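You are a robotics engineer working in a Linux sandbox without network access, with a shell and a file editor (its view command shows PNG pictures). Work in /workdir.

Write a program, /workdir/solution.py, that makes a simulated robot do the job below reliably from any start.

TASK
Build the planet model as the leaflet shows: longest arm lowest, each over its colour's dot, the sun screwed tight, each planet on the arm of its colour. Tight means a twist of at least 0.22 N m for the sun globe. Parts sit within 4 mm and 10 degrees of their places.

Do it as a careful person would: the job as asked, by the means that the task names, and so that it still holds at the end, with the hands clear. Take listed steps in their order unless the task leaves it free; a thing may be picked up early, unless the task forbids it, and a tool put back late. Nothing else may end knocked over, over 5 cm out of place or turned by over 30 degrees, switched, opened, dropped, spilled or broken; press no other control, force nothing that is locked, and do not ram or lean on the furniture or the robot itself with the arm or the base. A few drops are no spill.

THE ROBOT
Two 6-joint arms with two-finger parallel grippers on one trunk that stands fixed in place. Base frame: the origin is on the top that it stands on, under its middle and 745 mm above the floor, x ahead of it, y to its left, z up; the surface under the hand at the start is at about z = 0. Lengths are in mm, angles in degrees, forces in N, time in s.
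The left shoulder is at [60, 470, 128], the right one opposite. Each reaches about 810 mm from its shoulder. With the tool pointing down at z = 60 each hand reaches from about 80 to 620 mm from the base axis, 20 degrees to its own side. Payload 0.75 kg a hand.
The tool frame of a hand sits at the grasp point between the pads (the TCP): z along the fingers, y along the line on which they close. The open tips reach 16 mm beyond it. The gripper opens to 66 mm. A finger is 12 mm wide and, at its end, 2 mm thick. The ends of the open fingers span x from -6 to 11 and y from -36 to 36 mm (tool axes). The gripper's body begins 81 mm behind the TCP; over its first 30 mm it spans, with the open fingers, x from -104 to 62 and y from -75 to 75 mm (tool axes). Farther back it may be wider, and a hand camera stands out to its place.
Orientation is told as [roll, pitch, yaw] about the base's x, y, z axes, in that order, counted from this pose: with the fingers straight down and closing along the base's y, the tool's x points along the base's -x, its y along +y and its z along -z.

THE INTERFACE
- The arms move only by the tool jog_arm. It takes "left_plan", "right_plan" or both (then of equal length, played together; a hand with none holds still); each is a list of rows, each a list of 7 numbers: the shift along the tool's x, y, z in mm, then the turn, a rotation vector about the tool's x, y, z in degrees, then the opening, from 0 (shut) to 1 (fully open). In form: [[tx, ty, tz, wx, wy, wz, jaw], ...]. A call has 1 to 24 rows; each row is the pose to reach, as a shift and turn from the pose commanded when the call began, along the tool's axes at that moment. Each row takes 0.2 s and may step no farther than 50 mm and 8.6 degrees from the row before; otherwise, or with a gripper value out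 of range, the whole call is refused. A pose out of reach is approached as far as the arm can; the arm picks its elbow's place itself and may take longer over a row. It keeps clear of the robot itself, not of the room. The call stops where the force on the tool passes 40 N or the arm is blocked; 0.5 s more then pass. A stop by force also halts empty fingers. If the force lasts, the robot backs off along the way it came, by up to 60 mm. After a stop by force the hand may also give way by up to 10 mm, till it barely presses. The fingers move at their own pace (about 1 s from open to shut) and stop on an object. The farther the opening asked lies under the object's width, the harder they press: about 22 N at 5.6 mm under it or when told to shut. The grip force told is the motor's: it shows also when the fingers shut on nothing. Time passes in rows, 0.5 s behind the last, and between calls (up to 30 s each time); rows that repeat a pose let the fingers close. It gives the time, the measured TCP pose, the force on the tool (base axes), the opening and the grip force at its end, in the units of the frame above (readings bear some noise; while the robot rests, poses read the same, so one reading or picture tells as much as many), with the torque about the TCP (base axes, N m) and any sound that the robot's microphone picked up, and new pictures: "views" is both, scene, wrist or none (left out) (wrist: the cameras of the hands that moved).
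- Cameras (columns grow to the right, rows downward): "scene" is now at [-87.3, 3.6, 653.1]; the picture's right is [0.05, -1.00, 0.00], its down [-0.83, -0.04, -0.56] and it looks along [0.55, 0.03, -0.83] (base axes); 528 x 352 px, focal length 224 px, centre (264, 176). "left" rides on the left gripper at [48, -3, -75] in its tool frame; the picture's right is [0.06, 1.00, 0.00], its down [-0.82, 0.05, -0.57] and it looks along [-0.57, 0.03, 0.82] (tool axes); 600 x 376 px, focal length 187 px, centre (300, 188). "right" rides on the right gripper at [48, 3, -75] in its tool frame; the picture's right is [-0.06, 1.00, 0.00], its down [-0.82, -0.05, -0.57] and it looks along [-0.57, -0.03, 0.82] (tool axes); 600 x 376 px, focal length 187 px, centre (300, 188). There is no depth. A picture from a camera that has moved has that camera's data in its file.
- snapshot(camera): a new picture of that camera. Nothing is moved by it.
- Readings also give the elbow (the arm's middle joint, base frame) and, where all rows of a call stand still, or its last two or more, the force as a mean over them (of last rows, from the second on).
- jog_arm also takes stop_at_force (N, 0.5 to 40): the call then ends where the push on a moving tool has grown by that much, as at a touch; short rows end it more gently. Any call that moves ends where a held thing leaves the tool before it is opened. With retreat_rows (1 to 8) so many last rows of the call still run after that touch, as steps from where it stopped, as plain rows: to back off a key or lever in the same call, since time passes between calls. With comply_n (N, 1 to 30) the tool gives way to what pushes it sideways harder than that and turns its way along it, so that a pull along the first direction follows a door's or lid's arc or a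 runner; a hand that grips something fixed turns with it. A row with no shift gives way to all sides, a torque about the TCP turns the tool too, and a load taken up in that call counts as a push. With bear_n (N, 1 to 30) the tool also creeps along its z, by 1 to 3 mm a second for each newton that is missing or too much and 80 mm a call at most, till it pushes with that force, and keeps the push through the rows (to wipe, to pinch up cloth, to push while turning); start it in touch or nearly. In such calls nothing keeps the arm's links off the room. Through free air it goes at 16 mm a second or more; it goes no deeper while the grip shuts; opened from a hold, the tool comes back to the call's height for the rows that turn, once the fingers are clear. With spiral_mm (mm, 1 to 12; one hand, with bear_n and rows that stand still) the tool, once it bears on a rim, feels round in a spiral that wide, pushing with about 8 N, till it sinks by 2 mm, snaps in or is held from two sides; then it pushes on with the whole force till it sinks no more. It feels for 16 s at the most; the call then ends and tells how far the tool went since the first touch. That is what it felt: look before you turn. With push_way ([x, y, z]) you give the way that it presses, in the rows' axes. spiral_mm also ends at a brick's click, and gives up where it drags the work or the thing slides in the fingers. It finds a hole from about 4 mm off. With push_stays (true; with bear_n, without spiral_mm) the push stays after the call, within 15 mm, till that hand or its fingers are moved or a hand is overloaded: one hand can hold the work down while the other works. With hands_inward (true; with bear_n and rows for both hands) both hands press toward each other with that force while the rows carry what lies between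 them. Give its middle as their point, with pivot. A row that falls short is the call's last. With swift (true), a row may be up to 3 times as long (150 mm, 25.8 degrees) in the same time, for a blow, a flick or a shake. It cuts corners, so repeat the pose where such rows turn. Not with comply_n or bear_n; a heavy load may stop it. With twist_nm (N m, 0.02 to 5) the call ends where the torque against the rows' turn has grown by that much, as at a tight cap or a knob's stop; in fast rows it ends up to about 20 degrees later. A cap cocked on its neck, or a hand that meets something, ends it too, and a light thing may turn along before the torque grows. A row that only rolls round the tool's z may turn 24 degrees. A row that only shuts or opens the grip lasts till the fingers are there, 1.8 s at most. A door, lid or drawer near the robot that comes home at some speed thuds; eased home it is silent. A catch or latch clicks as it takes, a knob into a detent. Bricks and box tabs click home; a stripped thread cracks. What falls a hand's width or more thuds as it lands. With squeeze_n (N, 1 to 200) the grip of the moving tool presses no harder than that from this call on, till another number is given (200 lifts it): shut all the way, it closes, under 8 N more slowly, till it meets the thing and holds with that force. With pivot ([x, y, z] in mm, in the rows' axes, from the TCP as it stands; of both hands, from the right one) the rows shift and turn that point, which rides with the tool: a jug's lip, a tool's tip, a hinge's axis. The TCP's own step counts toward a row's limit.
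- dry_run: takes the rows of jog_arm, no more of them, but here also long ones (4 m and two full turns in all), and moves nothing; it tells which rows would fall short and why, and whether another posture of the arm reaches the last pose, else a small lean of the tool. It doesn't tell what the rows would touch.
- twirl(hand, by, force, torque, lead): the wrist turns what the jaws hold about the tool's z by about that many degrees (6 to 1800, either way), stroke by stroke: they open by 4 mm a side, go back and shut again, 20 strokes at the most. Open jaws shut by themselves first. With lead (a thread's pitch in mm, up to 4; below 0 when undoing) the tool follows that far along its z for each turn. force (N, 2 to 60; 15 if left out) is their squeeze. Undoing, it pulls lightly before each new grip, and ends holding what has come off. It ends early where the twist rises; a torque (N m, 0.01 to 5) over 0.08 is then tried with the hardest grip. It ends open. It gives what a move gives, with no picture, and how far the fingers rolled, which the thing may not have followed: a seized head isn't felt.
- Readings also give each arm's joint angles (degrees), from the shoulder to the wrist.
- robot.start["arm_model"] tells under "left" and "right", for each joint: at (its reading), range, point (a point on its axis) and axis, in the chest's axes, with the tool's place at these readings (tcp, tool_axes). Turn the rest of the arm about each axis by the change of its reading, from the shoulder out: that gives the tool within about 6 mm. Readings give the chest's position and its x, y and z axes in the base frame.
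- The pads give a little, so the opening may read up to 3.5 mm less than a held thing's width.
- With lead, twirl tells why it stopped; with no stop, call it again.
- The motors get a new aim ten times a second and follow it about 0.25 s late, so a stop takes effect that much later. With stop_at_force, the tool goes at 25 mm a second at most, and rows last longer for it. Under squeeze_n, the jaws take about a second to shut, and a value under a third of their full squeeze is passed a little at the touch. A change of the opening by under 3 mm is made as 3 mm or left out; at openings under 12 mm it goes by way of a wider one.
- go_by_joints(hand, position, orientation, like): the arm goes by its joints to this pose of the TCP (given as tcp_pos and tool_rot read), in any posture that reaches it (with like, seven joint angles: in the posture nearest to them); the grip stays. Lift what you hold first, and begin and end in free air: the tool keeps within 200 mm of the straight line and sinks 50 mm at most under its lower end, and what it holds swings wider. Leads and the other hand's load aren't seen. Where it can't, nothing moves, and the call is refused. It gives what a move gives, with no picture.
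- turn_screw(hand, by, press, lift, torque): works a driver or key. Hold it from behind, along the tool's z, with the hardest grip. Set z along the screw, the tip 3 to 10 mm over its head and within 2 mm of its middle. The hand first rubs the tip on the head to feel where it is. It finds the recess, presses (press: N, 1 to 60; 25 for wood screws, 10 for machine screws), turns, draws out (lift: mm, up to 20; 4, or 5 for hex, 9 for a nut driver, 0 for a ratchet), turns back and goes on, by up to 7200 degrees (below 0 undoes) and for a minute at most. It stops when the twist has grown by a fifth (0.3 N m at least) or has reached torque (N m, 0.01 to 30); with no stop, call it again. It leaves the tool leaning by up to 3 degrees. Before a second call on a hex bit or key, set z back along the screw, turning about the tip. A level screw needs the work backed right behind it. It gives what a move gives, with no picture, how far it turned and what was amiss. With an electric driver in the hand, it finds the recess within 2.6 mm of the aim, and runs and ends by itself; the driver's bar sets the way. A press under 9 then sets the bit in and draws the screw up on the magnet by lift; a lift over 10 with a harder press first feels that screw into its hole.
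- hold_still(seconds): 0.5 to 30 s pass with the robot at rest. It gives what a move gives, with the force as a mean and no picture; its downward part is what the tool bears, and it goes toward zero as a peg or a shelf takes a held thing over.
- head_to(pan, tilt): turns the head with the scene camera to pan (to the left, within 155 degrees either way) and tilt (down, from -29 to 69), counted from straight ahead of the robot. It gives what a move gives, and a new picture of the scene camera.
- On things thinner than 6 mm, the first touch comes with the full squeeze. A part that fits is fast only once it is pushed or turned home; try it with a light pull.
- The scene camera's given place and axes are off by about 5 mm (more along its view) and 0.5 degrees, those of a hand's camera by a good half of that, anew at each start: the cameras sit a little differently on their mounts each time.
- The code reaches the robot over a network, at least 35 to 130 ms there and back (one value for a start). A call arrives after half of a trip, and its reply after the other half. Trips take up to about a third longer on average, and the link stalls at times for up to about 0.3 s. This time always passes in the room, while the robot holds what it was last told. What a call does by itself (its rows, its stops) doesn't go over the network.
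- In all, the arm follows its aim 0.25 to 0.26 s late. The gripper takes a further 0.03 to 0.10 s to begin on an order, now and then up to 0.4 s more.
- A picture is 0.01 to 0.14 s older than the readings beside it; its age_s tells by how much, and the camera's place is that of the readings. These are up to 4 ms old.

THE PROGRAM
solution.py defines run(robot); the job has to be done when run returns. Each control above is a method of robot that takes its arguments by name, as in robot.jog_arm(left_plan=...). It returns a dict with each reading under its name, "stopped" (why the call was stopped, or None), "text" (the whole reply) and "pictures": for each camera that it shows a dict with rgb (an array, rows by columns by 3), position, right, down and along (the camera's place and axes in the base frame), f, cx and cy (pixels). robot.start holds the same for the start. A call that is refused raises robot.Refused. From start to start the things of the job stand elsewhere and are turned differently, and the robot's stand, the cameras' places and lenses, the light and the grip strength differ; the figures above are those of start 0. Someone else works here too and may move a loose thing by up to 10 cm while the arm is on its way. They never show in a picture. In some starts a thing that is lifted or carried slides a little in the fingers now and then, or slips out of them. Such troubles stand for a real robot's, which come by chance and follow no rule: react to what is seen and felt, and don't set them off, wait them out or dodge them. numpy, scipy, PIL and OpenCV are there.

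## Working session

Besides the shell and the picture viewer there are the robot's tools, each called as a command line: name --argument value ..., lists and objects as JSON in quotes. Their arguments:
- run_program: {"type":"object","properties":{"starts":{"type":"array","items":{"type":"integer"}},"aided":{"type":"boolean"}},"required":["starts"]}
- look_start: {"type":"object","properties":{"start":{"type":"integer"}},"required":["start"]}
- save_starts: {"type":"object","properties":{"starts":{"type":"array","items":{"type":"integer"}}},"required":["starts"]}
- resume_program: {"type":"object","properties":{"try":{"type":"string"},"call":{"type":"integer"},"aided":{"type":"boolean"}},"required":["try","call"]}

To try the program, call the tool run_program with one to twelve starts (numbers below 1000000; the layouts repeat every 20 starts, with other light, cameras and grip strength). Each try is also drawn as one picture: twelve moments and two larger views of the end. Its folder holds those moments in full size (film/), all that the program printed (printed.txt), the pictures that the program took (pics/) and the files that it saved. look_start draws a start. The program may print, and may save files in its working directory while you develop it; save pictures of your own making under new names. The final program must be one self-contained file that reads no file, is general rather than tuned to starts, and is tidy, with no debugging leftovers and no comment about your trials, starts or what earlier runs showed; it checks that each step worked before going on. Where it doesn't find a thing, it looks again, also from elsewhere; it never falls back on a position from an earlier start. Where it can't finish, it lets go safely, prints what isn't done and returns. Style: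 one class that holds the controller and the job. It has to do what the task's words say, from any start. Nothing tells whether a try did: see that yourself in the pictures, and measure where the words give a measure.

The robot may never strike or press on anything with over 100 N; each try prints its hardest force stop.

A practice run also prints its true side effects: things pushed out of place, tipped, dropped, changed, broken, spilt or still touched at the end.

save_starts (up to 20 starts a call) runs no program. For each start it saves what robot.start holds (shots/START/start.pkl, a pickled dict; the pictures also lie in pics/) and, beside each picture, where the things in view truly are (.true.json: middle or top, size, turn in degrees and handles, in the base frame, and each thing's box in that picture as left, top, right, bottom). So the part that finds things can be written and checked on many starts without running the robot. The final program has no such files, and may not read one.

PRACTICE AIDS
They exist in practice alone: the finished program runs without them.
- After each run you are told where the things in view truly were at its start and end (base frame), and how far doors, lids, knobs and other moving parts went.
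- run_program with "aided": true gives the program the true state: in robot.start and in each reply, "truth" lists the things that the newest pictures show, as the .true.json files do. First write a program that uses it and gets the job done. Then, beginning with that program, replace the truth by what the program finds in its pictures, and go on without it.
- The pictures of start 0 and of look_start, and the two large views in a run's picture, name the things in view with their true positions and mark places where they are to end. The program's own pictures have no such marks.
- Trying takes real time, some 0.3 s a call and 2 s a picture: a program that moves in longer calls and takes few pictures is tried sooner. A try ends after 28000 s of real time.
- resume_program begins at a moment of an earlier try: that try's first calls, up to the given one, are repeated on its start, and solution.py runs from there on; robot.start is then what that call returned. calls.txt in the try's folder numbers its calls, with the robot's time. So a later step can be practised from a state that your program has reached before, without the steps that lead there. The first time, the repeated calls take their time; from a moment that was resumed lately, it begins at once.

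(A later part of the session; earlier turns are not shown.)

```bash
cd /workdir && cat src/30_parts.py
```

```text
    # ------------------------------------------------------------------ finding the parts

    def prepare(self, view):
        """Adds to a hand's picture its colour measures and the mask of what the fingers leave free."""
        if "free" in view:
            return
        light = (cv2.GaussianBlur(view["image"], (0, 0), 0.5) + 6) / np.float32(self.white[view["camera"]] + 6)
        logs = np.log(light)
        view["measures"] = logs.mean(2), logs[..., 0] - logs[..., 1], logs[..., 2] - logs[..., 1]
        # contrasts as the eye sees them, to choose an edge, and in linear light, to place it
        opponents = np.float32([[1, 0.5, 0.2], [-1, 0.5, 0.2], [0, -1, 0.2]])
        linear = cv2.GaussianBlur((view["image"] / np.float32(self.white[view["camera"]])) ** 2, (0, 0), 0.5)
        view["contrasts"] = np.dstack([light @ opponents, linear @ opponents])
        view["tones"], (view["free"], view["plain"]) = {}, np.ones((2, *light.shape[:2]), np.float32)
        for side in (-1, 1):
            for piece in (FINGER[:2], FINGER[1:]):
                corners = [[x, side * (view["width"] / 2 + y), z] for z, *spans in piece for x in spans[:2] for y in spans[2:]]
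                hull = cv2.convexHull(np.float32(self.project(view, apply(view["tool"], corners))))
                cv2.fillConvexPoly(view["free"], np.int32(hull), 0.0)
        for dot in self.dot_places():
            corners = apply(self.base, dot + circle(DOT_RADIUS + 3))
            if apply(inv(view["pose"]), corners)[:, 2].min() > 20:
                cv2.fillConvexPoly(view["plain"], np.int32(self.project(view, corners)), 0.0)
        view["free"] = cv2.erode(view["free"], np.ones((5, 5)), borderValue=0)

    def tone(self, view, material):
        """For each pixel, how well its colour suits a material, from 0 to 1."""
        self.prepare(view)
        if material not in view["tones"]:
            bright, red, blue = view["measures"]
            strength = np.hypot(red, blue)
            if material in HUES:
                hue, spread, least = HUES[material]
                off = wrap(np.degrees(np.arctan2(blue, red)) - hue) / spread
                tone = np.exp(-0.25 * off ** 4 / (1 + 0.25 * off ** 2)) * soft(strength - least, 0.12) * soft(bright + (2.5 if material == "brass" else 2.1), 0.2)
                for marking in MARKINGS.get(material, ()):
                    tone = np.maximum(tone, cv2.dilate(np.float32(tone), np.ones((9, 9))) * self.tone(view, marking))
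                tone = cv2.morphologyEx(np.float32(tone), cv2.MORPH_CLOSE, np.ones((5, 5)))
            elif material.startswith("dot "):
                tone = soft(bright + 1.3, 0.2) * (self.tone(view, material[4:]) if material[4:] in HUES else soft(0.3 - strength, 0.1))
            elif material.startswith("hole in "):
                tone = soft(cv2.dilate(bright, np.ones((7, 7))) - bright - 0.5, 0.2)
            elif material == "hole":
                around = cv2.morphologyEx(bright, cv2.MORPH_CLOSE, cv2.getStructuringElement(cv2.MORPH_ELLIPSE, (9, 9)))
                tone = soft(around - bright - 0.55, 0.15) * soft(around + 1.0, 0.15) * soft(cv2.blur(red - blue, (11, 11)) - 0.2, 0.08)
            else:
                paler = blue - 0.35 * bright
                wood = np.float32((abs(paler + 0.16) < 0.13) & (bright > -0.9) & (red > 0.03) & (red < 0.25))
                paler -= (cv2.blur(paler * wood, (41, 41)) - 0.16 * 0.05) / (cv2.blur(wood, (41, 41)) + 0.05)
                tone = soft(0.19 - strength, 0.04) * (soft(bright + 0.5, 0.12) * soft(paler - 0.07, 0.03) if material == "white"
                                                      else soft(-0.3 - bright, 0.1) * soft(bright + 1.6, 0.2) * soft(paler - 0.2, 0.06))
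            view["tones"][material] = np.float32(tone)
        return view["tones"][material]

    def probe(self, view, material, points):
        """How well the picture suits a material at these points of the room, and whether it shows them."""
        tone = self.tone(view, material)
        pixels = np.nan_to_num(self.project(view, points))
        column, row = (np.clip(pixels[..., i] + 0.5, 0, tone.shape[1 - i] - 1).astype(int) for i in (0, 1))
        return tone[row, column], view["free"][row, column] * view["plain"][row, column]

    def evidence(self, views, groups):
        """Mean support for each of many guesses; a group is (material, points by guess, weight)."""
        score = 0.0
        for material, points, weight in groups:
            total = count = 0.0
            for view in views:
                places = points(view) if callable(points) else points
                tone, shown = self.probe(view, material, places)
                shown = shown * np.minimum(260 / norm(places[:, :1] - view["pose"][:3, 3], axis=2), 1.3) ** 3
                total, count = total + (tone * shown).mean(1), count + shown.mean(1)
            score = score + weight * total / (count + 0.12)
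        return score

    def ball_evidence(self, views, material, radius, centres, inner=(0.45, 0.78)):
        def rings(shares):
            flat = np.vstack([circle(share * radius, 0, 8) for share in shares])[:, :2]
            return lambda view: centres[:, None] + flat @ across(centres - view["pose"][:3, 3])

        return self.evidence(views, [(material, rings(inner), 1.0), (material, rings([1.15 + 2 / radius]), -1.0)])

    def arm_evidence(self, views, colour, turns, middles):
        """Support for an arm with these turns and these middles of its hub."""
        reach, height = ARMS[colour]
        line = np.linspace([19, 0, 2], [reach - 4, 0, 2], 9)
        cup = [[reach, 0, height - 3], [reach, 0, height - 10]]
        hub = np.vstack([circle(10.5, HUB_HEIGHT - 1, 7), circle(10.5, 4, 3)])
        beside = np.vstack([line[1::2] + [0, 9, 5], line[1::2] - [0, 9, -5], [[reach + 13, 0, 2]]])
        groups = [(colour, line, 0.45), (colour, cup, 0.2), ("brass", hub, 0.35), (colour, beside, -0.3),
                  ("brass", circle(22, 5, 8)[1:], -0.2)]
        return self.evidence(views, [(material, middles[:, None] + (np.array(points) - UP * HUB_HEIGHT / 2) @ turns.transpose(0, 2, 1), weight)
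                                     for material, points, weight in groups])

    def peaks(self, views, material, radius, heights, near, count):
        """The likeliest centres of round things of a material, near a place or on the whole table."""
        (x0, y0), (x1, y1) = ((50, -640), (570, 640)) if near is None else (near[:2] - 25, near[:2] + 25)
        grid = np.stack(np.meshgrid(np.arange(x0, x1, 4.0), np.arange(y0, y1, 4.0), heights), -1).reshape(-1, 3)
        grid[:, 2] += DISC_TOP * self.on_disc(grid)
        grid = grid[self.evidence(views, [(material, grid[:, None] + circle(0.7 * radius, 0, 2), 1.0)]) > 0.2]
        scores, found = self.ball_evidence(views, material, radius, grid), []
        while len(found) < count and len(grid) and scores.max() > 0.1:
            found.append(grid[scores.argmax()])
            far = norm(grid[:, :2] - found[-1][:2], axis=1) > 1.5 * radius
            grid, scores = grid[far], scores[far]
        return found

    @staticmethod
    def climb(score, start, spread, rounds=5):
        """Improves a guess by random trials that close in on it; returns it with its score."""
        random, best = np.random.default_rng(0), np.array(start, float)
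        for index in range(rounds):
            trials = best + random.normal(size=(160, len(best))) * spread * 0.65 ** index
            trials[0] = best
            best = trials[np.argsort(-score(trials))[:6]].mean(0)
        return best, float(score(best[None])[0])

    def search_arm(self, views, colour, hubs):
        """Rough pose and score of an arm whose hub is at one of these places, lying flat, aslant or on its side."""
        def score(guesses):
            turns = Rotation.from_euler("ZYX", guesses[:, 3:], degrees=True).as_matrix()
            aslant = np.minimum(abs(guesses[:, 4]) + abs(guesses[:, 5]), 20)
            return self.arm_evidence(views, colour, turns, guesses[:, :3]) - 0.002 * aslant

        lies = [(z, pitch, 0) for z in (6, 13.5) for pitch in (-20, -10, 0, 10, 20)] + [(z, 0, roll) for z in (14, 22) for roll in (-90, 90)]
        guesses = np.array([[*hub[:2], z, yaw, pitch, roll] for hub in hubs for z, pitch, roll in lies for yaw in range(0, 360, 3)])
        if not len(guesses):
            return None, 0.0
        scores, results = score(guesses), []
        for _ in range(4):
            guess = guesses[scores.argmax()]
            results.append(self.climb(score, guess, [2, 2, 2.5, 1.5, 3, 4]))
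            scores[(norm(guesses[:, :2] - guess[:2], axis=1) < 10) & (abs(wrap(guesses[:, 3] - guess[3])) < 10)
                   & (guesses[:, 5] == guess[5])] = -1
        best, value = max(results, key=lambda result: result[1])
        return frame(best[:3], Rotation.from_euler("ZYX", best[3:], degrees=True).as_matrix()) @ frame(-UP * HUB_HEIGHT / 2), value

    def search_ball(self, views, colour, near=None):
        """Rough centre and score of a globe."""
        radius = GLOBES[colour]
        centres = self.peaks(views, colour, radius, radius + np.array([0, 4, 8, 12, 17, 22]), near, 4)
        results = [self.climb(lambda trials: self.ball_evidence(views, colour, radius, trials), centre, [2, 2, 2.5]) for centre in centres]
        return max(results, key=lambda result: result[1], default=(None, 0.0))

    def search_peg(self, views, colour, centre, expected=UP, floor=-2.0):
        """The axis of a globe, from its peg to its top, and how clearly the peg shows."""
        radius = GLOBES[colour]
        material, length = ("sun", NECK_LENGTH) if colour == "sun" else ("brass", PEG_LENGTH)
        index = np.arange(3000)
        rise = 1 - (2 * index + 1) / len(index)
        axes = np.vstack([expected, heading(index * 137.508) * np.sqrt(1 - rise ** 2)[:, None] + UP * rise[:, None]])
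        axes = axes[centre[2] - axes[:, 2] * (radius + length) > floor]
        points = centre - axes[:, None] * (radius + np.array([2.5, 5, 7.5, length - 2, length + 4]))[:, None]
        score = np.zeros(len(axes))
        for view in views:
            sight = centre - view["pose"][:3, 3]
            depth = (points - centre) @ unit(sight)
            aside = norm(points - centre - depth[..., None] * unit(sight), axis=2) * norm(sight) / (norm(sight) + depth)
            open_view = (aside > radius + 1) | ((depth < 0) & (colour not in ("sun", "yellow", "orange")))
            tone, shown = self.probe(view, material, points)
            score += (open_view * shown * (tone - [0.3, 0.3, 0.3, 0.3, 0])) @ [1, 1, 1, 1, -1] * min(200 / norm(sight), 1.3) ** 2
        best = np.argmax(score + 0.6 * axes @ expected)
        return axes[best], score[best]

    def outline(self, view, solids, pose):
        """Points on the visible outline of each solid, with the outward directions in the picture."""
        eye, hulls = apply(inv(pose), view["pose"][:3, 3]), []
        for material, corners, radius in solids:
            inner = material in ("rim", "far rim") or str(material).startswith("hole in")
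            if inner and (norm(eye - corners[0]) > 230 or (eye - corners[0])[2] < 0.5 * norm(eye - corners[0])):
                continue
            if radius:
                share = (radius / norm(corners[0] - eye)) ** 2
                corners = corners[0] + (eye - corners[0]) * share + circle(radius * np.sqrt(abs(1 - share)), 0, 48)[:, :2] @ across(corners[0] - eye)
            if apply(inv(view["pose"]) @ pose, corners)[:, 2].min() < 25:
                continue
            pixels = self.project(view, apply(pose, corners))
            order = cv2.convexHull(np.float32(pixels), returnPoints=False).ravel()
            corners, pixels = corners[np.r_[order, order[0]]], pixels[np.r_[order, order[0]]]
            normals = unit(np.diff(pixels, axis=0))[:, ::-1] * [1, -1]
            run = np.r_[0, np.cumsum(norm(np.diff(pixels, axis=0), axis=1))]
            at = np.interp(np.arange(0.7, run[-1], 1.5), run, np.arange(len(run)))
            side = at.astype(int)
            points = corners[side] + (corners[side + 1] - corners[side]) * (at - side)[:, None]
            seen, shown = self.project(view, apply(pose, points)), np.ones(len(points), bool)
            outside = [(seen @ outward.T - (places * outward).sum(1)).max(1) for places, outward in hulls]
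            if material == "far rim":
                shown = outside[-1] < -2.5
            else:
                shown = np.all([shown] + [distance > 1.2 for distance in outside], 0)
                hulls.append((pixels[:-1], normals))
            if material and shown.any():
                yield material, points[shown], normals[side][shown]

    def find_edges(self, view, material, pixels, normals, reach):
        """How far outward from each pixel the material's edge lies, how sure that is, and whether it is in view."""
        steps = np.arange(-reach - 1.5, reach + 1.6, 0.5)
        lines = pixels[:, None] + steps[:, None] * normals[:, None]
        rim = material in ("rim", "far rim")
        tone, colour = self.sample(self.tone(view, "brass" if rim else material), lines), self.sample(view["contrasts"], lines)
        change = np.nan_to_num(colour[:, 3:-1] - colour[:, 1:-3])
        slope, linear = norm(change[..., :3], axis=2), norm(change[..., 3:], axis=2)
        fall = np.nan_to_num(np.maximum(tone[:, :-6], tone[:, 6:]) if rim else tone[:, :-6] - tone[:, 6:])
        peak = (slope[:, 1:-1] >= slope[:, :-2]) & (slope[:, 1:-1] >= slope[:, 2:])
        faint = np.clip(np.nan_to_num(colour[..., 2]).mean(1, keepdims=True) / 3, 0.025, 0.06)
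        sure = peak * np.minimum(slope[:, 1:-1] / faint, 1) * np.clip(fall / 0.35, 0, 1)
        best, every = (sure * np.sqrt(slope[:, 1:-1]) * np.exp(-0.5 * (steps[3:-3] / reach) ** 2)).argmax(1), np.arange(len(pixels))
        top = np.clip(best + (linear[every, best + 2] > linear[every, best + 1]) - (linear[every, best] > linear[every, best + 1]), 0, len(steps) - 7)
        before, here, after = (linear[every, top + i] for i in range(3))
        offsets = steps[3:-3][top] + np.clip(0.25 * (before - after) / (before - 2 * here + after - 1e-9), -0.35, 0.35)
        shown = self.sample(view["free"], pixels) > 0.9
        return offsets, sure[every, best] * shown, shown

    def fit(self, views, solids, pose, spread, reaches=(3.0, 2.0, 1.5, 1.5), axes=None):
        """Fits a part's outline to the edges in the pictures; returns its pose and the share of the outline found.

        `spread` is how far it may shift along and turn about its own axes, or those of the pose `axes`.
        """
        turn = np.kron(np.eye(2), np.eye(3) if axes is None else pose[:3, :3].T @ axes[:3, :3])
        six, stiff, support = np.zeros(6), turn @ np.diag(1 / np.array(spread, float) ** 2) @ turn.T, 0.0
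        for reach in reaches:
            rows = []
            for view in views:
                for material, points, normals in self.outline(view, solids, pose @ nudge(six)):
                    pixels = self.project(view, apply(pose @ nudge(six), points))
                    slopes = [((self.project(view, apply(pose @ nudge(six + step), points)) - pixels) * normals).sum(1) / 0.05
                              for step in np.eye(6) * 0.05]
                    offsets, sure, shown = self.find_edges(view, material, pixels, normals, reach)
                    rows.append(np.c_[np.array(slopes).T, offsets, sure * min(1, 6 / np.sqrt(shown.sum() + 1)), sure, shown])
            if not rows:
                break
            rows, step = np.vstack(rows), np.zeros(6)
            slopes, offsets, weights, sure, shown = rows[:, :6], *rows[:, 6:].T
            for _ in range(6):
                trust = weights / (1 + ((offsets - slopes @ step) / (0.25 * reach)) ** 2) / 0.7 ** 2
                step = np.linalg.solve(slopes.T @ (slopes * trust[:, None]) + stiff, slopes.T @ (trust * offsets) - stiff @ six)
            six += step
            support = ((abs(offsets - slopes @ step) < 1) & (sure > 0.3)).sum() / (shown.sum() + 10)
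        return pose @ nudge(six), support

    def locate(self, part, views, near=None):
        """Pose of a loose part in these pictures, near a place or anywhere on the table; None if it doesn't show."""
        kind, colour = part
        solids = solids_of(part)
        if kind == "arm":
            pose, score = self.search_arm(views, colour, self.peaks(views, "brass", HUB_RADIUS, [8, 16], near, 14 if near is None else 2))
            if score < 0.45:
                return None
            pose, support = self.fit(views, solids, pose, [3, 3, 3, 5, 5, 3])
        else:
            centre, score = self.search_ball(views, colour, near)
            if score < 0.45:
                return None
            pose, support = self.fit(views, solids if colour == "yellow" else solids[:1], frame(centre), [3, 3, 3, 0.01, 0.01, 0.01])
            axis, clear = self.search_peg(views, colour, pose[:3, 3])
            self.note("peg", colour, axis, clear, pose[2, 3] - GLOBES[colour])
            if axis[2] < 0.87 and pose[2, 3] - GLOBES[colour] < 17 + DISC_TOP * self.on_disc(pose[:3, 3]):
                pose, support = self.fit(views, solids, pointed(pose, axis), [2, 2, 2, 6, 6, 0.01])
        self.note("located", part, score, support, pose[:3, 3], tilt(pose))
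        return pose if support > 0.3 else None

    def on_disc(self, points):
        return norm(points[..., :2] - self.base[:2, 3], axis=-1) < DISC_RADIUS

    def find_board(self, views):
        """Pose of the globes' board, by the dark holes of its empty holders and the globes in the others; or None."""
        holes = self.peaks(views, "hole", 3.3, [HOLDER_TOP], None, 14)
        holes = [self.climb(lambda trials: self.ball_evidence(views, "hole", 3.3, trials, (0.1, 0.4)), place, [2, 2, 1.5]) for place in holes]
        places = np.array([place for place, score in holes if score > 0.4 and abs(place[2] - HOLDER_TOP) < 5]
                          + [pose[:3, 3] for part, pose in self.loose.items() if self.in_holder(part, pose)]).reshape(-1, 3) * [1, 1, 0]
        best = (2.5, None)
        for yaw in range(-90, 90):
            for middle in (places[:, None] - HOLDERS @ rot([0, 0, yaw]).T * [1, 1, 0]).reshape(-1, 3):
                pose = frame(middle, [0, 0, yaw])
                misses = norm(apply(pose, HOLDERS)[:, None, :2] - places[:, :2], axis=2).min(1)
                best = max(best, (np.exp(-(misses / 6) ** 2).sum() - 0.002 * abs(yaw), pose), key=lambda pair: pair[0])
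        return best[1]
```

```bash
cd /workdir && cat src/40_plan.py
```

```text
    # ------------------------------------------------------------------ room to move

    def obstacles(self, *skipped):
        """All that stands in the room as spheres (x, y, z, radius)."""
        poses = {**self.loose, **{part: self.base @ pose for part, pose in self.mounted.items()}, BASE: self.base}
        carried = [part for part, _ in self.held.values()]
        spheres = [placed(part, pose) for part, pose in poses.items() if part not in carried and part not in skipped]
        holders = [] if self.board is None else apply(self.board, HOLDERS)
        spheres.append([[x, y, z, 7.5] for x, y, _ in holders for z in (11, 16)] + [[0, 0, z, 55] for z in range(0, 600, 40)]
                       + [[x, y, z, 40] for x, y, _ in SHOULDER.values() for z in (40, 90)])
        return np.vstack(spheres)

    def off_board(self, points):
        """How far points lie beside the globes' board; below 0 over it."""
        if self.board is None:
            return np.full(points.shape[:-1], np.inf)
        beyond = abs(apply(inv(self.board), points)[..., :2]) - BOARD
        return norm(np.maximum(beyond, 0), axis=-1) + np.minimum(beyond.max(-1), 0)

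    def floor(self, points, level):
        """Height of the ground: a given level, the globes' board, the base's disc, the arms' foot plates, or the slope of the leaflet."""
        plates = np.hypot(points[:, 0] - SHOULDER["left"][0], abs(points[:, 1]) - SHOULDER["left"][1]) < 98
        disc = self.on_disc(points) & all(part != BASE for part, _ in self.held.values())
        steps = np.select([disc, plates, self.off_board(points) < 1], [DISC_TOP, 12.0, BOARD_TOP - 2], level)
        return np.maximum.reduce([np.full(len(points), level), steps, np.minimum(1.5 * (points[:, 0] - 526), 270)])

    def gripper_room(self, tool, opening, obstacles, ground=BOARD_TOP):
        """Smallest gap between the gripper and the room; the gripper's body is counted 5 mm larger than it is."""
        boxes = GRIPPER.copy()
        boxes[:5, :, 1] += opening / 2
        local = (obstacles[:, None, :3] - tool[:3, 3]) @ tool[:3, :3]
        local[..., 1] = abs(local[..., 1])
        gaps = norm(np.maximum(np.maximum(boxes[:, 0] - local, local - boxes[:, 1]), 0), axis=2) - obstacles[:, 3:]
        corners = np.stack([boxes[:, [x, y, z], [0, 1, 2]] * [1, side, 1] for x, y, z in np.ndindex(2, 2, 2) for side in (-1, 1)], 1)
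        corners = apply(tool, corners)
        fingers, body = corners[:5].reshape(-1, 3), corners[5:].reshape(-1, 3)
        return min(gaps[:, :5].min(), gaps[:, 5:].min() - 5, (body[:, 2] - self.floor(body, BOARD_TOP + 5)).min() - 5,
                   (fingers[:, 2] - self.floor(fingers, ground)).min())

    @staticmethod
    def gap(spheres, obstacles):
        return (norm(spheres[:, None, :3] - obstacles[:, :3], axis=2) - spheres[:, 3:] - obstacles[:, 3]).min()

    def room(self, hand, tool, obstacles):
        """Smallest gap between a hand, with what it carries, and the room."""
        room = self.gripper_room(tool, self.reading[hand + "_gripper_width"], obstacles, HOLDER_TOP)
        if hand not in self.held:
            return room
        spheres = placed(self.held[hand][0], tool @ self.held[hand][1])
        return min(room, self.gap(spheres, obstacles), (spheres[:, 2] - spheres[:, 3] - self.floor(spheres[:, :3], HOLDER_TOP)).min())

    def permitted(self, hand, tool, opening):
        """Whether a pose is in reach and, close to the robot's own body, whether the robot would go there."""
        angles = self.posture(hand, tool)
        if angles is None or min(norm(tool[:2, 3] - SHOULDER[hand][:2]), norm(tool[:2, 3])) > NEAR_BODY:
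            return angles is not None
        start, end = self.exit_from(hand, self.command[hand], 250), self.exit_from(hand, angles, 190)
        lead = self.dead_band(hand, angles)
        way = start[1:] + list(np.linspace(start[-1], end[-1], 6)[1:]) + [end[1], angles + lead[0], angles + lead[1]]
        origin = inv(self.forward(hand, self.command[hand]))
        steps = [origin @ self.forward(hand, each) for each in way]
        plan = [[*map(float, step[:3, 3]), *map(float, rotvec(step)), opening / 66] for step in steps]
        short = re.search(r"fall short: row ([^(]*)", self.robot.dry_run(**{hand + "_plan": plan})["text"])
        return short is None or max(map(int, re.findall(r"\d+", short[1]))) < len(plan) - 2

    @staticmethod
    def strain(hand, tool):
        """A cost for poses at which the arm is nearly straight, where it is least exact."""
        return 0.2 * max(0.0, norm(tool[:3, 3] - 200 * tool[:3, 2] - SHOULDER[hand]) - 530)

    @staticmethod
    def roll_of(hand, tool):
        """Roughly how far the wrist is rolled from its middle."""
        return abs(wrap(azimuth(-tool[:3, 0] + tool[:3, 2] * tool[2, 0]) - azimuth(tool[:3, 3] - SHOULDER[hand])))

    # ------------------------------------------------------------------ planning grips

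    def ground_under(self, part, pose):
        return DISC_TOP if part == BASE else float(np.clip(lowest(part, pose), -3, DISC_TOP))

    @staticmethod
    def in_holder(part, pose):
        return part[0] == "globe" and abs(pose[2, 3] - GLOBES[part[1]] - HOLDER_TOP) < 3.5 and tilt(pose) < 20

    def grips(self, part, pose):
        """Ways to take a part: (cost, tool pose, width of what is gripped, whether it could be mounted from that grip)."""
        kind, colour = part
        tip = frame([0, 0, -16])
        if kind == "base":
            top = DISC_TOP + STACK_PITCH * sum(other[0] == "arm" for other in self.mounted)
            height, width = ((self.mounted[SUN][2, 3] - 9, 2 * GLOBES["sun"]) if SUN in self.mounted
                             else (max(top + 2.5, 70), 12 if top < 95 else 8))
            return [(0.1 * abs(lean), pose @ frame(UP * height, tool_turn(way, lean)) @ tip, width, True)
                    for way in range(30, 360, 60) for lean in (0, -15, 15, 30, 45)]
        if kind == "arm":
            reach, height = ARMS[colour]
            depth = 5.0 if colour == "purple" else 2.8
            hub = [(0.3 * abs(lean) + 0.04 * abs(way), pose @ frame(UP * (depth + abs(lean) / 12), tool_turn(way, lean)) @ tip, HUB_FLATS, True)
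                   for way in (-30, 30, -150, 150) for lean in (0, -10, 10, -20, 20)]
            cup = [(20 + 0.05 * abs(lean) + 0.02 * abs(abs(way) - 90), pose @ frame([reach, 0, height - 6], tool_turn(way, lean)) @ frame([0, 0, -14]),
                    2 * CUP_RADIUS, False) for way in range(-150, 181, 30) for lean in (0, -20, 20, -40, 40, -50, 50, -60, 60)]
            return hub + cup
        radius, start = GLOBES[colour], azimuth(pose[:3, 2]) if tilt(pose) > 1 else 0
        width, beyond = 2 * (RING_RADIUS if colour == "yellow" else radius), min(0.45 * radius + 1, 9)
        tools = [frame(pose[:3, 3], tool_turn(start + way, lean)) @ frame([-PAD_MIDDLE, 0, beyond - 16])
                 for way in range(0, 360, 15) for lean in range(-36, 49, 6)]
        grips = []
        for tool in tools:
            axis = pose[:3, 2] @ tool[:3, :3]
            if abs(axis[1]) < (0.15 if colour == "yellow" else 0.5):
                direct = self.foot_shows(colour, axis, 2.0)
                cost = 0.25 * abs(slant_of(axis) - 0.55 * least_slant(colour) - 16) if direct else 10 * (1 + tool[2, 2])
                grips.append((cost + 20 * abs(axis[1]), tool, width, direct))
        return grips

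    @staticmethod
    def foot_shows(colour, axis, margin=0.0):
        """Whether the hand's camera has a good view of a held globe's foot, for its axis in the tool's frame."""
        return abs(axis[1]) < 0.35 - 0.04 * margin and least_slant(colour) - 4 + 2 * margin < slant_of(axis) < 58 - 4 * margin

    def picks(self, hand, part, direct):
        """Grips that the hand can take now, the best first: (tool pose, width, opening)."""
        pose = self.base if part == BASE else self.loose[part]
        obstacles, ground, options = self.obstacles(part), self.ground_under(part, pose), []
        own = placed(part, pose)
        for cost, tool, width, mountable in self.grips(part, pose):
            if mountable != direct or tool[2, 2] > -0.6:
                continue
            cost += 0.02 * self.roll_of(hand, tool) + self.strain(hand, tool) + sum(
                12 for other, failed in self.failed_grips if other == part and norm(rotvec(inv(failed) @ tool)) < 25)
            for spare in (16, 10, 6):
                opening = min(width + spare, 66)
                room = min(self.gripper_room(tool, opening, obstacles, ground - 1), self.gripper_room(tool, opening, own, -50) + 2)
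                if room > 1.5:
                    room = min(self.gripper_room(backed(tool, back), opening, obstacles, -50) for back in (0, 22, 45))
                    options += [(cost + 0.4 * (16 - spare) + max(0, 10 - room), tool, width, opening)] * int(room > 1.5)
        for _, tool, width, opening in sorted(options, key=lambda option: option[0])[:150]:
            if self.posture(hand, backed(tool, 45)) is not None and self.permitted(hand, tool, opening):
                yield tool, width, opening

    def seat_of(self, part):
        """Where a part belongs, in the base's frame."""
        kind, colour = part
        if kind == "arm":
            return frame(UP * (DISC_TOP + STACK_PITCH * list(ARMS).index(colour)), [0, 0, DOTS[colour][0]])
        if part == SUN:
            return frame(UP * (DISC_TOP + STACK_PITCH * len(ARMS) + NECK_LENGTH + GLOBES["sun"]))
        reach, height = ARMS[colour]
        return frame(apply(self.seat_of(("arm", colour)), [reach, 0, height]) + UP * GLOBES[colour])

    def mounting(self, hand, part, grip, width):
        """The best pose of a part in its seat, for a part that is held like this; None if there is none."""
        seat, obstacles, options = self.base @ self.seat_of(part), self.obstacles(part), []
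        rise = POST_TOP + 12 - seat[2, 3] if part[0] == "arm" else 32
        for yaw in [0] if part[0] == "arm" else range(0, 360, 10):
            pose = seat @ frame(turn=[0, 0, yaw])
            tool = pose @ inv(grip)
            opening = min(width + 8, 66)
            room = min(self.gripper_room(way, opening, obstacles, DISC_TOP) for way in (tool, backed(tool, 25), raised(tool, rise)))
            if room > 3 or part[0] == "arm":
                options.append((0.04 * self.roll_of(hand, tool) + self.strain(hand, tool) + max(0, 15 - room), pose, tool))
        for _, pose, tool in sorted(options, key=lambda option: option[0]):
            if self.posture(hand, raised(tool, rise), 4.0) is not None and self.permitted(hand, tool, width):
                return pose
        return None

    def lays(self, hand, part, grip, spot):
        """Ways to lay a held part on a spot so that it can be taken well from there: (cost, its pose)."""
        for way in range(0, 360, 20):
            for lean in (0, -20, 20, -35, 35, 45):
                turn = tool_turn(way, lean) @ grip[:3, :3]
                if part[0] == "arm":
                    cost = 0.5 * tilt(turn) + 0.1 * max(0, abs(wrap(azimuth(turn[:, 0]) - azimuth(spot - SHOULDER[hand]))) - 60)
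                    retake = tool_turn(azimuth(spot - SHOULDER[hand]), 0)
                else:
                    retake = tool_turn(azimuth(turn[:, 2]), -33)
                    cost = 0.1 * abs(tilt(turn) - 65) + 0.03 * self.roll_of(hand, frame(spot, retake))
                yield cost + 0.03 * abs(lean), frame(spot + UP * (4 - lowest(part, frame(turn=turn))), turn), frame(spot + UP * 20, retake)

    def resting(self, hand, part, grip, width):
        """A free place on the table where a part that is held like this can be put down; None if there is none."""
        obstacles, options = self.obstacles(part), []
        spots = np.array([[x, y, 0] for x in range(130, 460, 20) for y in range(-560, 570, 20)], float)
        away = norm(spots[:, :2] - SHOULDER[hand][:2], axis=1)
        spots = spots[(away > 230) & (away < 450) & (norm(spots[:, :2] - self.base[:2, 3], axis=1) > DISC_RADIUS + 45)
                      & (abs(self.off_board(spots)) > 35)]
        free = (norm(spots[:, None, :2] - obstacles[:, :2], axis=2) - obstacles[:, 3]).min(1)
        for _ in range(8):
            spot = spots[free.argmax()]
            free[norm(spots - spot, axis=1) < 50] = -np.inf
            for cost, pose, retake in self.lays(hand, part, grip, spot):
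                tool, spheres = pose @ inv(grip), placed(part, pose)
                cost += 0.03 * self.roll_of(hand, tool) + 0.3 * max(0, 60 - self.gap(spheres, obstacles))
                options += [(cost, pose, tool, retake)] * int(spheres[:, 0].max() < 490 and self.gap(spheres, obstacles) > 15)
        for _, pose, tool, retake in sorted(options, key=lambda option: option[0])[:400]:
            if (self.gripper_room(tool, min(width + 12, 66), obstacles, 2) > 0 and self.gripper_room(retake, 66, obstacles, -50) > 5
                    and all(self.posture(hand, each) is not None for each in (raised(tool, 45), retake, backed(retake, 45)))
                    and self.permitted(hand, tool, width)):
                return pose
        return None

    def plan_pick(self, hand, part, direct):
        """A grip from which the part can be mounted (direct) or at least be put down in a better way; or None."""
        tried = []
        for tool, width, opening in self.picks(hand, part, direct):
            grip = inv(tool) @ self.loose[part]
            likeness = grip[:3, :3] if part[0] == "arm" else grip[:3, 2]
            if any(abs(likeness - other).max() < 0.02 for other in tried):
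                continue
            if (self.mounting if direct else self.resting)(hand, part, grip, width) is not None:
                return tool, width, opening
            tried.append(likeness)
            if len(tried) > 12:
                break
        return None

    def overreach(self, base):
        """By how much each job that is left would exceed the hands' easy reach, with the base at this pose."""
        left, right = (norm(base[:2, 3] - shoulder[:2]) for shoulder in SHOULDER.values())
        excess = [210 - base[0, 3], (left - 510) * (("arm", "grey") not in self.mounted), (right - 500) * (not self.tight)]
        for part in set(PLANETS) - set(self.mounted):
            angle, (reach, _) = azimuth(base[:3, 0]) + DOTS[part[1]][0], ARMS[part[1]]
            cup = base[:3, 3] + heading(angle) * reach
            wrists = cup + heading(angle + np.linspace(-1, 1, 11) * APPROACH.get(part[1], 150)) * 85 + UP * 335
            far, near = norm(wrists - SHOULDER["right"], axis=1) - 555, 170 - norm(wrists[:, :2], axis=1)
            excess.append(max(np.maximum(far, near).min(), 145 - norm(cup[:2])))
        return np.maximum(excess, 0)

    def good_stands(self):
        """Poses for the base at which the hands can work on it, the best first."""
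        lying = {part: pose for part, pose in self.loose.items() if all(part != held for held, _ in self.held.values())}
        loose = np.vstack([placed(part, pose) for part, pose in lying.items()] + [[[0, 0, 0, 45]]])
        globes = np.vstack([placed(part, pose) for part, pose in lying.items() if part[0] == "globe"] + [[[0, 0, 0, 55]]])
        arms = np.array([heading(DOTS[colour][0]) * reach * share for colour, (reach, _) in ARMS.items() for share in (0.7, 1)])
        options = []
        for x, y, turn in np.mgrid[200:301:10, -40:41:8, -170:181:10].reshape(3, -1).T:
            pose = frame([x, y, 0], [0, 0, azimuth(self.base[:3, 0]) + turn])
            rim = min((norm(loose[:, :2] - [x, y], axis=1) - loose[:, 3]).min(), self.off_board(pose[:3, 3]) + 4) - DISC_RADIUS
            beside = (norm(apply(pose, arms)[:, None, :2] - globes[:, :2], axis=2) - globes[:, 3]).min()
            cost = (1.5 * self.overreach(pose).sum() + 0.5 * max(0, 30 - rim) + 20 * max(0, 10 - rim) + 0.4 * max(0, 70 - beside)
                    + max(0, 25 - beside) + 0.01 * abs(turn) * (1 + 3 * len(self.mounted)))
            options.append((cost, pose))
        return [pose for _, pose in sorted(options, key=lambda option: option[0])[:80]]
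```

```bash
cd /workdir && cat src/50_job.py src/60_mount.py
```

```text
    # ------------------------------------------------------------------ looking around

    def survey(self, hand):
        """Pictures of the hand's side of the table."""
        side, views = np.sign(SHOULDER[hand][1]), []
        for x, y in ((400, 400), (400, 190), (270, 190), (140, 190), (170, 360), (270, 400)):
            for lean in (0, 15, 30):
                pose = frame([x, side * y, 220], tool_turn(0, lean))
                if self.posture(hand, pose) is not None:
                    views.append(self.travel(hand, pose, look=True))
                    break
        return views

    def take_stock(self, hand, parts):
        """Looks over a hand's side of the table for these parts."""
        self.grip(hand, 66)
        views = self.survey(hand)
        if hand not in self.white:
            self.calibrate(hand, self.find_fingertips(views))
        for view in views:
            self.place_view(view)
        for part in parts:
            pose = self.locate(part, views)
            if pose is not None:
                self.loose[part] = pose
        self.park(hand)
        return views

    def aimed_at(self, hand, place, direction, slant, distance):
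        """A reachable pose from which the hand's camera sees a place between the fingers, or None."""
        for tip in (0, 10, -10, 20, 30):
            for farther in (0, 30, 60):
                turn = tool_turn(direction, slant + tip - 24)
                sight = UP * np.cos(np.radians(slant + tip)) - heading(direction) * np.sin(np.radians(slant + tip))
                pose = frame(place + sight * (distance + farther) - turn @ self.mount[hand][:3, 3], turn)
                if self.room(hand, pose, self.obstacles()) > 20 and self.permitted(hand, pose, 66):
                    return pose
        return None

    def look_at(self, hand, place, turns=(45, -45), slant=28, distance=175):
        """Pictures of a place from several sides."""
        outward, views = azimuth(place - SHOULDER[hand]), []
        for turn in turns:
            poses = (self.aimed_at(hand, place, outward + turn * share, slant, distance) for share in (1, 0.6, 0.2, 1.6))
            pose = next((pose for pose in poses if pose is not None), None)
            if pose is not None:
                views.append(self.travel(hand, pose, look=True))
        return views

    def hand_for(self, place):
        return min(SHOULDER, key=lambda hand: norm(place[:2] - SHOULDER[hand][:2]))

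    def use(self, hand):
        """Clears the way for a hand by parking the other one."""
        other = next(name for name in SHOULDER if name != hand)
        if abs(self.tool(other)[1, 3]) < 400 or self.tool(other)[2, 3] < 250:
            self.park(other)
        return hand

    def inspect(self, part):
        """Looks closely at a loose part, searching for it if it isn't where it was; returns the hand and its pictures."""
        usual = "left" if part[0] == "arm" else "right"
        for search in (None, usual, next(hand for hand in SHOULDER if hand != usual)):
            if search:
                self.loose.pop(part, None)
                self.take_stock(self.use(search), [other for other in PARTS if other not in self.mounted
                                                   and (other == part or (other[0] == "arm") == (search == "left"))])
            if part in self.loose:
                place = self.loose[part][:3, 3]
                hand = self.use(usual if norm(place[:2] - SHOULDER[usual][:2]) < 640 else self.hand_for(place))
                self.grip(hand, 66)
                views = self.look_at(hand, place)
                pose = self.locate(part, views, place) if views else None
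                if pose is not None:
                    self.loose[part] = pose
                    return hand, views
        raise Trouble(f"{name_of(part)} is nowhere to be seen")

    def find_base(self):
        """Rough pose of the base, from the head's camera."""
        for pan, pitch in ((0, 56), (20, 62), (-20, 62), (0, 69), (0, 45)):
            self.reading = {**self.reading, **self.robot.head_to(pan=pan, tilt=pitch)}
            base = self.search_base(self.view("scene"), [310, 20], 230)
            if base is not None:
                self.base = base
                return
        raise Trouble("the base is nowhere to be seen")

    def fit_base(self, view, guess):
        """The base's pose near a guess, by what shows of its dots, and the share of their outlines that was found."""
        hand, parts = view["camera"], dict(self.mounted)
        if hand in self.held:
            parts[self.held[hand][0]] = inv(guess) @ view["tool"] @ self.held[hand][1]
        screens = [solid for part, pose in parts.items() for solid in screens_of(part, pose)]
        level = frame(guess[:3, 3] * [1, 1, 0], [0, 0, azimuth(guess[:3, 0])])
        return self.fit([view], screens + solids_of(BASE), level, [4, 4, 1.5, 0.3, 0.3, 3], (6, 4, 2.5, 1.5, 1.5))

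    def update_base(self, view):
        """Measures the base in a hand's picture; returns how far it was from where it was thought to be."""
        pose, support = self.fit_base(view, self.base)
        if support < 0.45:
            rough = self.search_base(view, self.base[:3, 3], 140)
            if rough is not None:
                pose, support = max((pose, support + 0.1), self.fit_base(view, rough), key=lambda fit: fit[1])
        self.note("base", support, pose[:3, 3], azimuth(pose[:3, 0]), tilt(pose))
        if support < 0.4:
            self.lost_base = True
            raise Trouble("the base's dots don't show")
        moved, self.base, self.lost_base = norm(pose[:2, 3] - self.base[:2, 3]), pose, False
        return moved

    def look_at_base(self, hand):
        for turn in (0, 50, -50):
            try:
                for view in self.look_at(hand, self.base[:3, 3] + UP * DISC_TOP, [turn], 20, 250):
                    self.update_base(view)
                    return view
            except Trouble:
                self.park(hand)
                self.find_base()
        raise Trouble("the base can't be measured")

    # ------------------------------------------------------------------ taking and putting down

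    def close_on(self, hand, part, pose, tool, width):
        """Moves in from just before a grip, closes the fingers and checks that they hold the part."""
        grip = inv(tool) @ pose
        self.glide(hand, backed(tool, 22), 12)
        self.settle(hand, backed(tool, 22), (0, 0, 12), 0.7, 3.0, 2.0, 3)
        self.glide(hand, tool, 6, rest=1)
        short = (inv(self.tool(hand)) @ tool)[2, 3]
        if short < 4:
            self.settle(hand, tool, (0, 0, 12), 0.5, 0.8, 1.5, 3)
            short = (inv(self.tool(hand)) @ tool)[2, 3]
        self.note("at grip", (inv(self.tool(hand)) @ tool)[:3, 3])
        self.failed_grips.append((part, tool))
        if short > 2.5:
            raise Trouble(f"the fingers can't get down to {name_of(part)}")
        grip = inv(self.tool(hand)) @ pose
        reached = self.grip(hand, 0)
        self.note("gripped", part, reached, width, self.reading[hand + "_grasp_force"])
        if not -4.0 < reached - width < 4.5:
            raise Trouble(f"the fingers missed {name_of(part)}")
        self.failed_grips.pop()
        self.held[hand], self.unseen = (part, frame([0, -grip[1, 3], 0]) @ grip if part[0] == "globe" else grip), 0

    def pick(self, hand, part, views, tool, width, opening):
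        """Takes a loose part and lifts it."""
        before = self.loose[part]
        self.travel(hand, backed(tool, 45))
        views = views + [self.look(hand)]
        near, support = self.fit(views[-1:], solids_of(part), before, [3, 3, 1, 2, 2, 2], (5, 3, 2))
        if support < 0.25 or norm(near[:3, 3] - before[:3, 3]) > 6:
            raise Trouble(f"{name_of(part)} is no longer where it was")
        turning = [1.5, 1.5, 1.5] if part[0] == "arm" else [0.01] * 3
        pose = self.fit(views + views[-1:], solids_of(part)[:1 if part[0] == "globe" and part[1] != "yellow" else None],
                        before, [2, 2, 2, *turning], (2, 1.5))[0]
        self.note("pick", part, before[:3, 3], near[:3, 3], pose[:3, 3], support, tilt(pose))
        self.loose[part] = pose
        self.grip(hand, opening)
        self.close_on(hand, part, pose, pose @ inv(before) @ tool, width)
        self.glide(hand, raised(self.tool(hand), 16), 4)
        self.follow(hand, self.swing(hand, self.joints(hand), self.above(hand, self.joints(hand), 40)), rest=1)
        self.see_held(hand, self.look(hand))

    def see_arm(self, view, part, pose):
        """A held arm's pose near a guess, or as it may have slid from there, and the share of its outline found."""
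        solids, spread, reaches = solids_of(part), [2, 1, 2, 0.7, 4, 1.5], (3, 2, 1.5, 1.2)
        fits = [self.fit([view], solids, pose, spread, reaches, view["tool"])]
        if fits[0][1] < 0.6:
            pivot = view["tool"] @ frame([0, 0, 13])
            fits += [self.fit([view], solids, pivot @ frame([x, 0, z], [0, slip, 0]) @ inv(pivot) @ pose, spread, (4, *reaches), view["tool"])
                     for x, z in ((0, 0), (-3.5, 0), (3.5, 0), (0, 3.5)) for slip in (0, -9, 9, -20, 20, -33, 33)]
        return max(fits, key=lambda fit: max(fit[1] + 0.15, 0.65) if fit is fits[0] else fit[1])

    def see_ball(self, view, part, pose):
        """A held globe's place near a guess and the share of its outline found; its distance stays unless it has slid."""
        sight, body = pointed(pose, unit(pose[:3, 3] - view["pose"][:3, 3])), solids_of(part)[:-1]
        turning = [4 if part[1] == "yellow" else 0.01] * 3
        found, support = self.fit([view], body, pose, [2, 2, 0.03, *turning], (3, 2, 1.5), sight)
        if support < 0.45 or norm(found[:3, 3] - pose[:3, 3]) > 0.7:
            slid = self.fit([view], body, pose, [4, 4, 2, *turning], (12, 8, 5, 3, 1.5, 1.5), sight)
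            return slid if slid[1] > support - 0.02 else (found, support)
        return found, support

    def see_foot(self, view, part, pose):
        """A held globe's pose, turned to suit its peg or neck in the picture; None if that doesn't show."""
        solids, best = screens_of(part, np.eye(4))[:-1] + solids_of(part)[-1:], (None, 0.3)
        for searched in (False, True):
            if searched:
                axis, clear = self.search_peg([view], part[1], pose[:3, 3], pose[:3, 2], -np.inf)
                pose = pointed(pose, axis) if clear > 1 else pose
            best = max(best, self.fit([view], solids, pose, [0.01] * 3 + [6] * 3, (4, 2, 1.5, 1.2)), key=lambda fit: fit[1])
            if best[1] > 0.42:
                break
        self.note("foot", searched, best[1])
        return best[0]

    def see_held(self, hand, view):
        """Measures how the hand holds its part; returns how far the part has turned in the fingers."""
        part, before = self.held[hand]
        if self.reading[hand + "_gripper_width"] < 4:
            raise Trouble(f"{name_of(part)} has slipped out of the fingers")
        pose, support = (self.see_arm if part[0] == "arm" else self.see_ball)(view, part, view["tool"] @ before)
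        if support < 0.25:
            pose = None
        elif part[0] == "globe":
            pose = self.see_foot(view, part, pose)
        self.unseen = self.unseen + 1 if pose is None else 0
        grip = before if pose is None else inv(view["tool"]) @ pose
        self.note("held", part, grip[:3, 3], grip[:3, 2], azimuth(grip[:3, 0]), support, self.reading[hand + "_gripper_width"], self.unseen)
        self.held[hand] = (part, grip)
        return norm(rotvec(inv(before) @ grip))

    def check_held(self, hand, view, allowed):
        """Measures the held part and objects if it doesn't show or has turned by more than is allowed."""
        if self.see_held(hand, view) > allowed or self.unseen > 1:
            raise Trouble(f"{name_of(self.held[hand][0])} has moved in the fingers")

    def let_go(self, hand, spare=10):
        """Opens the fingers a little and draws the hand back along them."""
        self.held.pop(hand, None)
        self.grip(hand, self.reading[hand + "_gripper_width"] + spare)
        for distance in (40, 25, 12):
            if self.posture(hand, backed(self.tool(hand), distance), 1.0) is not None:
                self.glide(hand, backed(self.tool(hand), distance), 7)
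                break

    def put_down(self, hand):
        """Lays the held part on a free place of the table."""
        part, grip = self.held[hand]
        pose = self.resting(hand, part, grip, self.reading[hand + "_gripper_width"])
        if pose is None:
            raise Trouble(f"there is no place to put {name_of(part)} down")
        tool = pose @ inv(grip)
        self.travel(hand, raised(tool, 45))
        self.glide(hand, raised(tool, 9), 8, rest=1)
        for level in (1.5, -7):
            self.glide(hand, raised(tool, level), 2, rest=1)
            if self.tool(hand)[2, 3] - tool[2, 3] > level + 1.8:
                break
        self.loose[part] = self.tool(hand) @ grip
        self.note("put down", part, self.loose[part][:3, 3], tilt(self.loose[part]))
        self.glide(hand, raised(self.tool(hand), 0.3), 2)
        self.let_go(hand, 12)

    def move_base(self):
        """Carries the base to a place where both hands can work on it."""
        for hand in sorted(set(SHOULDER) - set(self.held), key=lambda hand: norm(self.base[:2, 3] - SHOULDER[hand][:2])):
            self.grip(self.use(hand), 66)
            self.look_at_base(hand)
            options = list(self.picks(hand, BASE, True))
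            for stand in self.good_stands():
                for tool, width, opening in options:
                    goal = stand @ inv(self.base) @ tool
                    turn = wrap(azimuth(stand[:3, 0]) - azimuth(self.base[:3, 0]))
                    way = [frame(self.base[:3, 3] * (1 - share) + stand[:3, 3] * share + UP * 30, rot([0, 0, turn * share]) @ self.base[:3, :3])
                           @ inv(self.base) @ tool for share in np.linspace(0, 1, 7)]
                    angles = [self.posture(hand, pose, 4.0) for pose in way + [backed(goal, 40)]]
                    if all(each is not None for each in angles) and abs(np.diff(angles, axis=0)).max() < 60:
                        return self.carry_base(hand, tool, width, opening, way)
        raise Trouble("the base is out of reach")

    def carry_base(self, hand, tool, width, opening, way):
        before = self.base
        self.travel(hand, backed(tool, 45))
        if self.update_base(self.look(hand)) > 8:
            raise Trouble("the base has been moved")
        self.grip(hand, opening)
        self.close_on(hand, BASE, self.base, self.base @ inv(before) @ tool, width)
        grip = self.held[hand][1]
        self.follow(hand, list(np.linspace(self.joints(hand), self.posture(hand, way[0], 1.0), 6)[1:]), rest=2)
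        more = np.clip(16 - (self.tool(hand) @ grip)[2, 3], 0, 20)
        path = [self.above(hand, self.posture(hand, pose, 1.0), more) for pose in way]
        self.follow(hand, list(np.linspace(self.joints(hand), path[0], 4)[1:]))
        self.note("base lifted", more, (self.tool(hand) @ grip)[:3, 3])
        self.follow(hand, [angles for start, end in zip(path, path[1:]) for angles in np.linspace(start, end, 5)[1:]], rest=2)
        self.note("base carried", (self.tool(hand) @ grip)[:3, 3])
        self.follow(hand, list(np.linspace(path[-1], self.posture(hand, raised(way[-1], -30), 0.0), 8)[1:]), rest=2)
        self.base = self.tool(hand) @ grip
        self.let_go(hand, 16)
        self.grip(hand, 66)
        self.look_at_base(hand)
        self.leeway = np.clip(self.overreach(self.base).max() + 5, 24, self.leeway + 10)

    # ------------------------------------------------------------------ mounting

    def hub_at(self, hand, height):
        """The tool's pose with the held arm's hub on the post's axis at this height."""
        part, grip = self.held[hand]
        return self.base @ frame(UP * height, [0, 0, DOTS[part[1]][0]]) @ inv(grip)

    def held_pose(self, hand):
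        """The held part's pose in the base's frame."""
        return inv(self.base) @ self.tool(hand) @ self.held[hand][1]

    def aim_at_post(self, hand):
        """Measures the base and the held arm in one picture; returns how far the base had moved."""
        view = self.look(hand)
        moved = self.update_base(view)
        self.check_held(hand, view, 9 if self.held_pose(hand)[2, 3] < POST_TOP else 45)
        self.note("aim", self.held_pose(hand)[:3, 3], rotvec(inv(self.seat_of(self.held[hand][0])) @ self.held_pose(hand)))
        return moved

    def mount_arm(self, hand):
        """Threads the held arm onto the post and takes it down to its seat."""
        part = self.held[hand][0]
        seat = self.seat_of(part)[2, 3]
        self.travel(hand, self.hub_at(hand, POST_TOP + 16))
        if self.aim_at_post(hand) > 10:
            raise Trouble("the base has been moved")
        for attempt in range(6):
            hub = self.held[hand][1][:3, 3]
            if self.held_pose(hand)[2, 3] > POST_TOP:
                self.glide(hand, self.hub_at(hand, POST_TOP + 4), 4)
                self.settle(hand, self.hub_at(hand, POST_TOP + 4), hub, 0.6)
                self.sink(hand, self.held_pose(hand)[2, 3] - HEX_TOP - 10, hub, 2.0)
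                self.aim_at_post(hand)
            left = self.settle(hand, self.hub_at(hand, HEX_TOP + 7), hub, 0.3, turn=0.7)
            self.note("settled", left, self.held_pose(hand)[:3, 3])
            depth = max(seat + 1, HEX_TOP - 6)
            self.sink(hand, self.held_pose(hand)[2, 3] - depth, hub, 1.5)
            self.aim_at_post(hand)
            if self.held_pose(hand)[2, 3] < HEX_TOP - 2.5:
                break
            self.sink(hand, self.held_pose(hand)[2, 3] - HEX_TOP - 7, hub, 2.0)
            self.aim_at_post(hand)
        else:
            raise Trouble(f"{name_of(part)} doesn't go onto the post")
        line = frame(self.held_pose(hand)[:3, 3] * [1, 1, 0])
        for push in (0, 2, 5):
            self.glide(hand, self.base @ line @ inv(self.base) @ self.hub_at(hand, seat - push), 4, rest=1)
            self.note("down", self.held_pose(hand)[:3, 3] - [0, 0, seat], self.reading[hand + "_force"])
            if self.held_pose(hand)[2, 3] > seat - push + 1.5 and self.held_pose(hand)[2, 3] < seat + 2.5:
                break
        if self.held_pose(hand)[2, 3] > seat + (7 if seat < DISC_TOP + 1 else 3):
            raise Trouble(f"{name_of(part)} sticks on the post")
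        self.glide(hand, self.tool(hand), 2)
        self.let_go(hand)
        self.mounted[part] = self.seat_of(part)
        del self.loose[part]
        view = self.look(hand)
        pose, support = self.fit([view], solids_of(part), self.base @ self.seat_of(part), [1, 1, 3, 1, 1, 3])
        self.note("mounted", part, (inv(self.base @ self.seat_of(part)) @ pose)[:3, 3], rotvec(inv(self.base @ self.seat_of(part)) @ pose), support)
```

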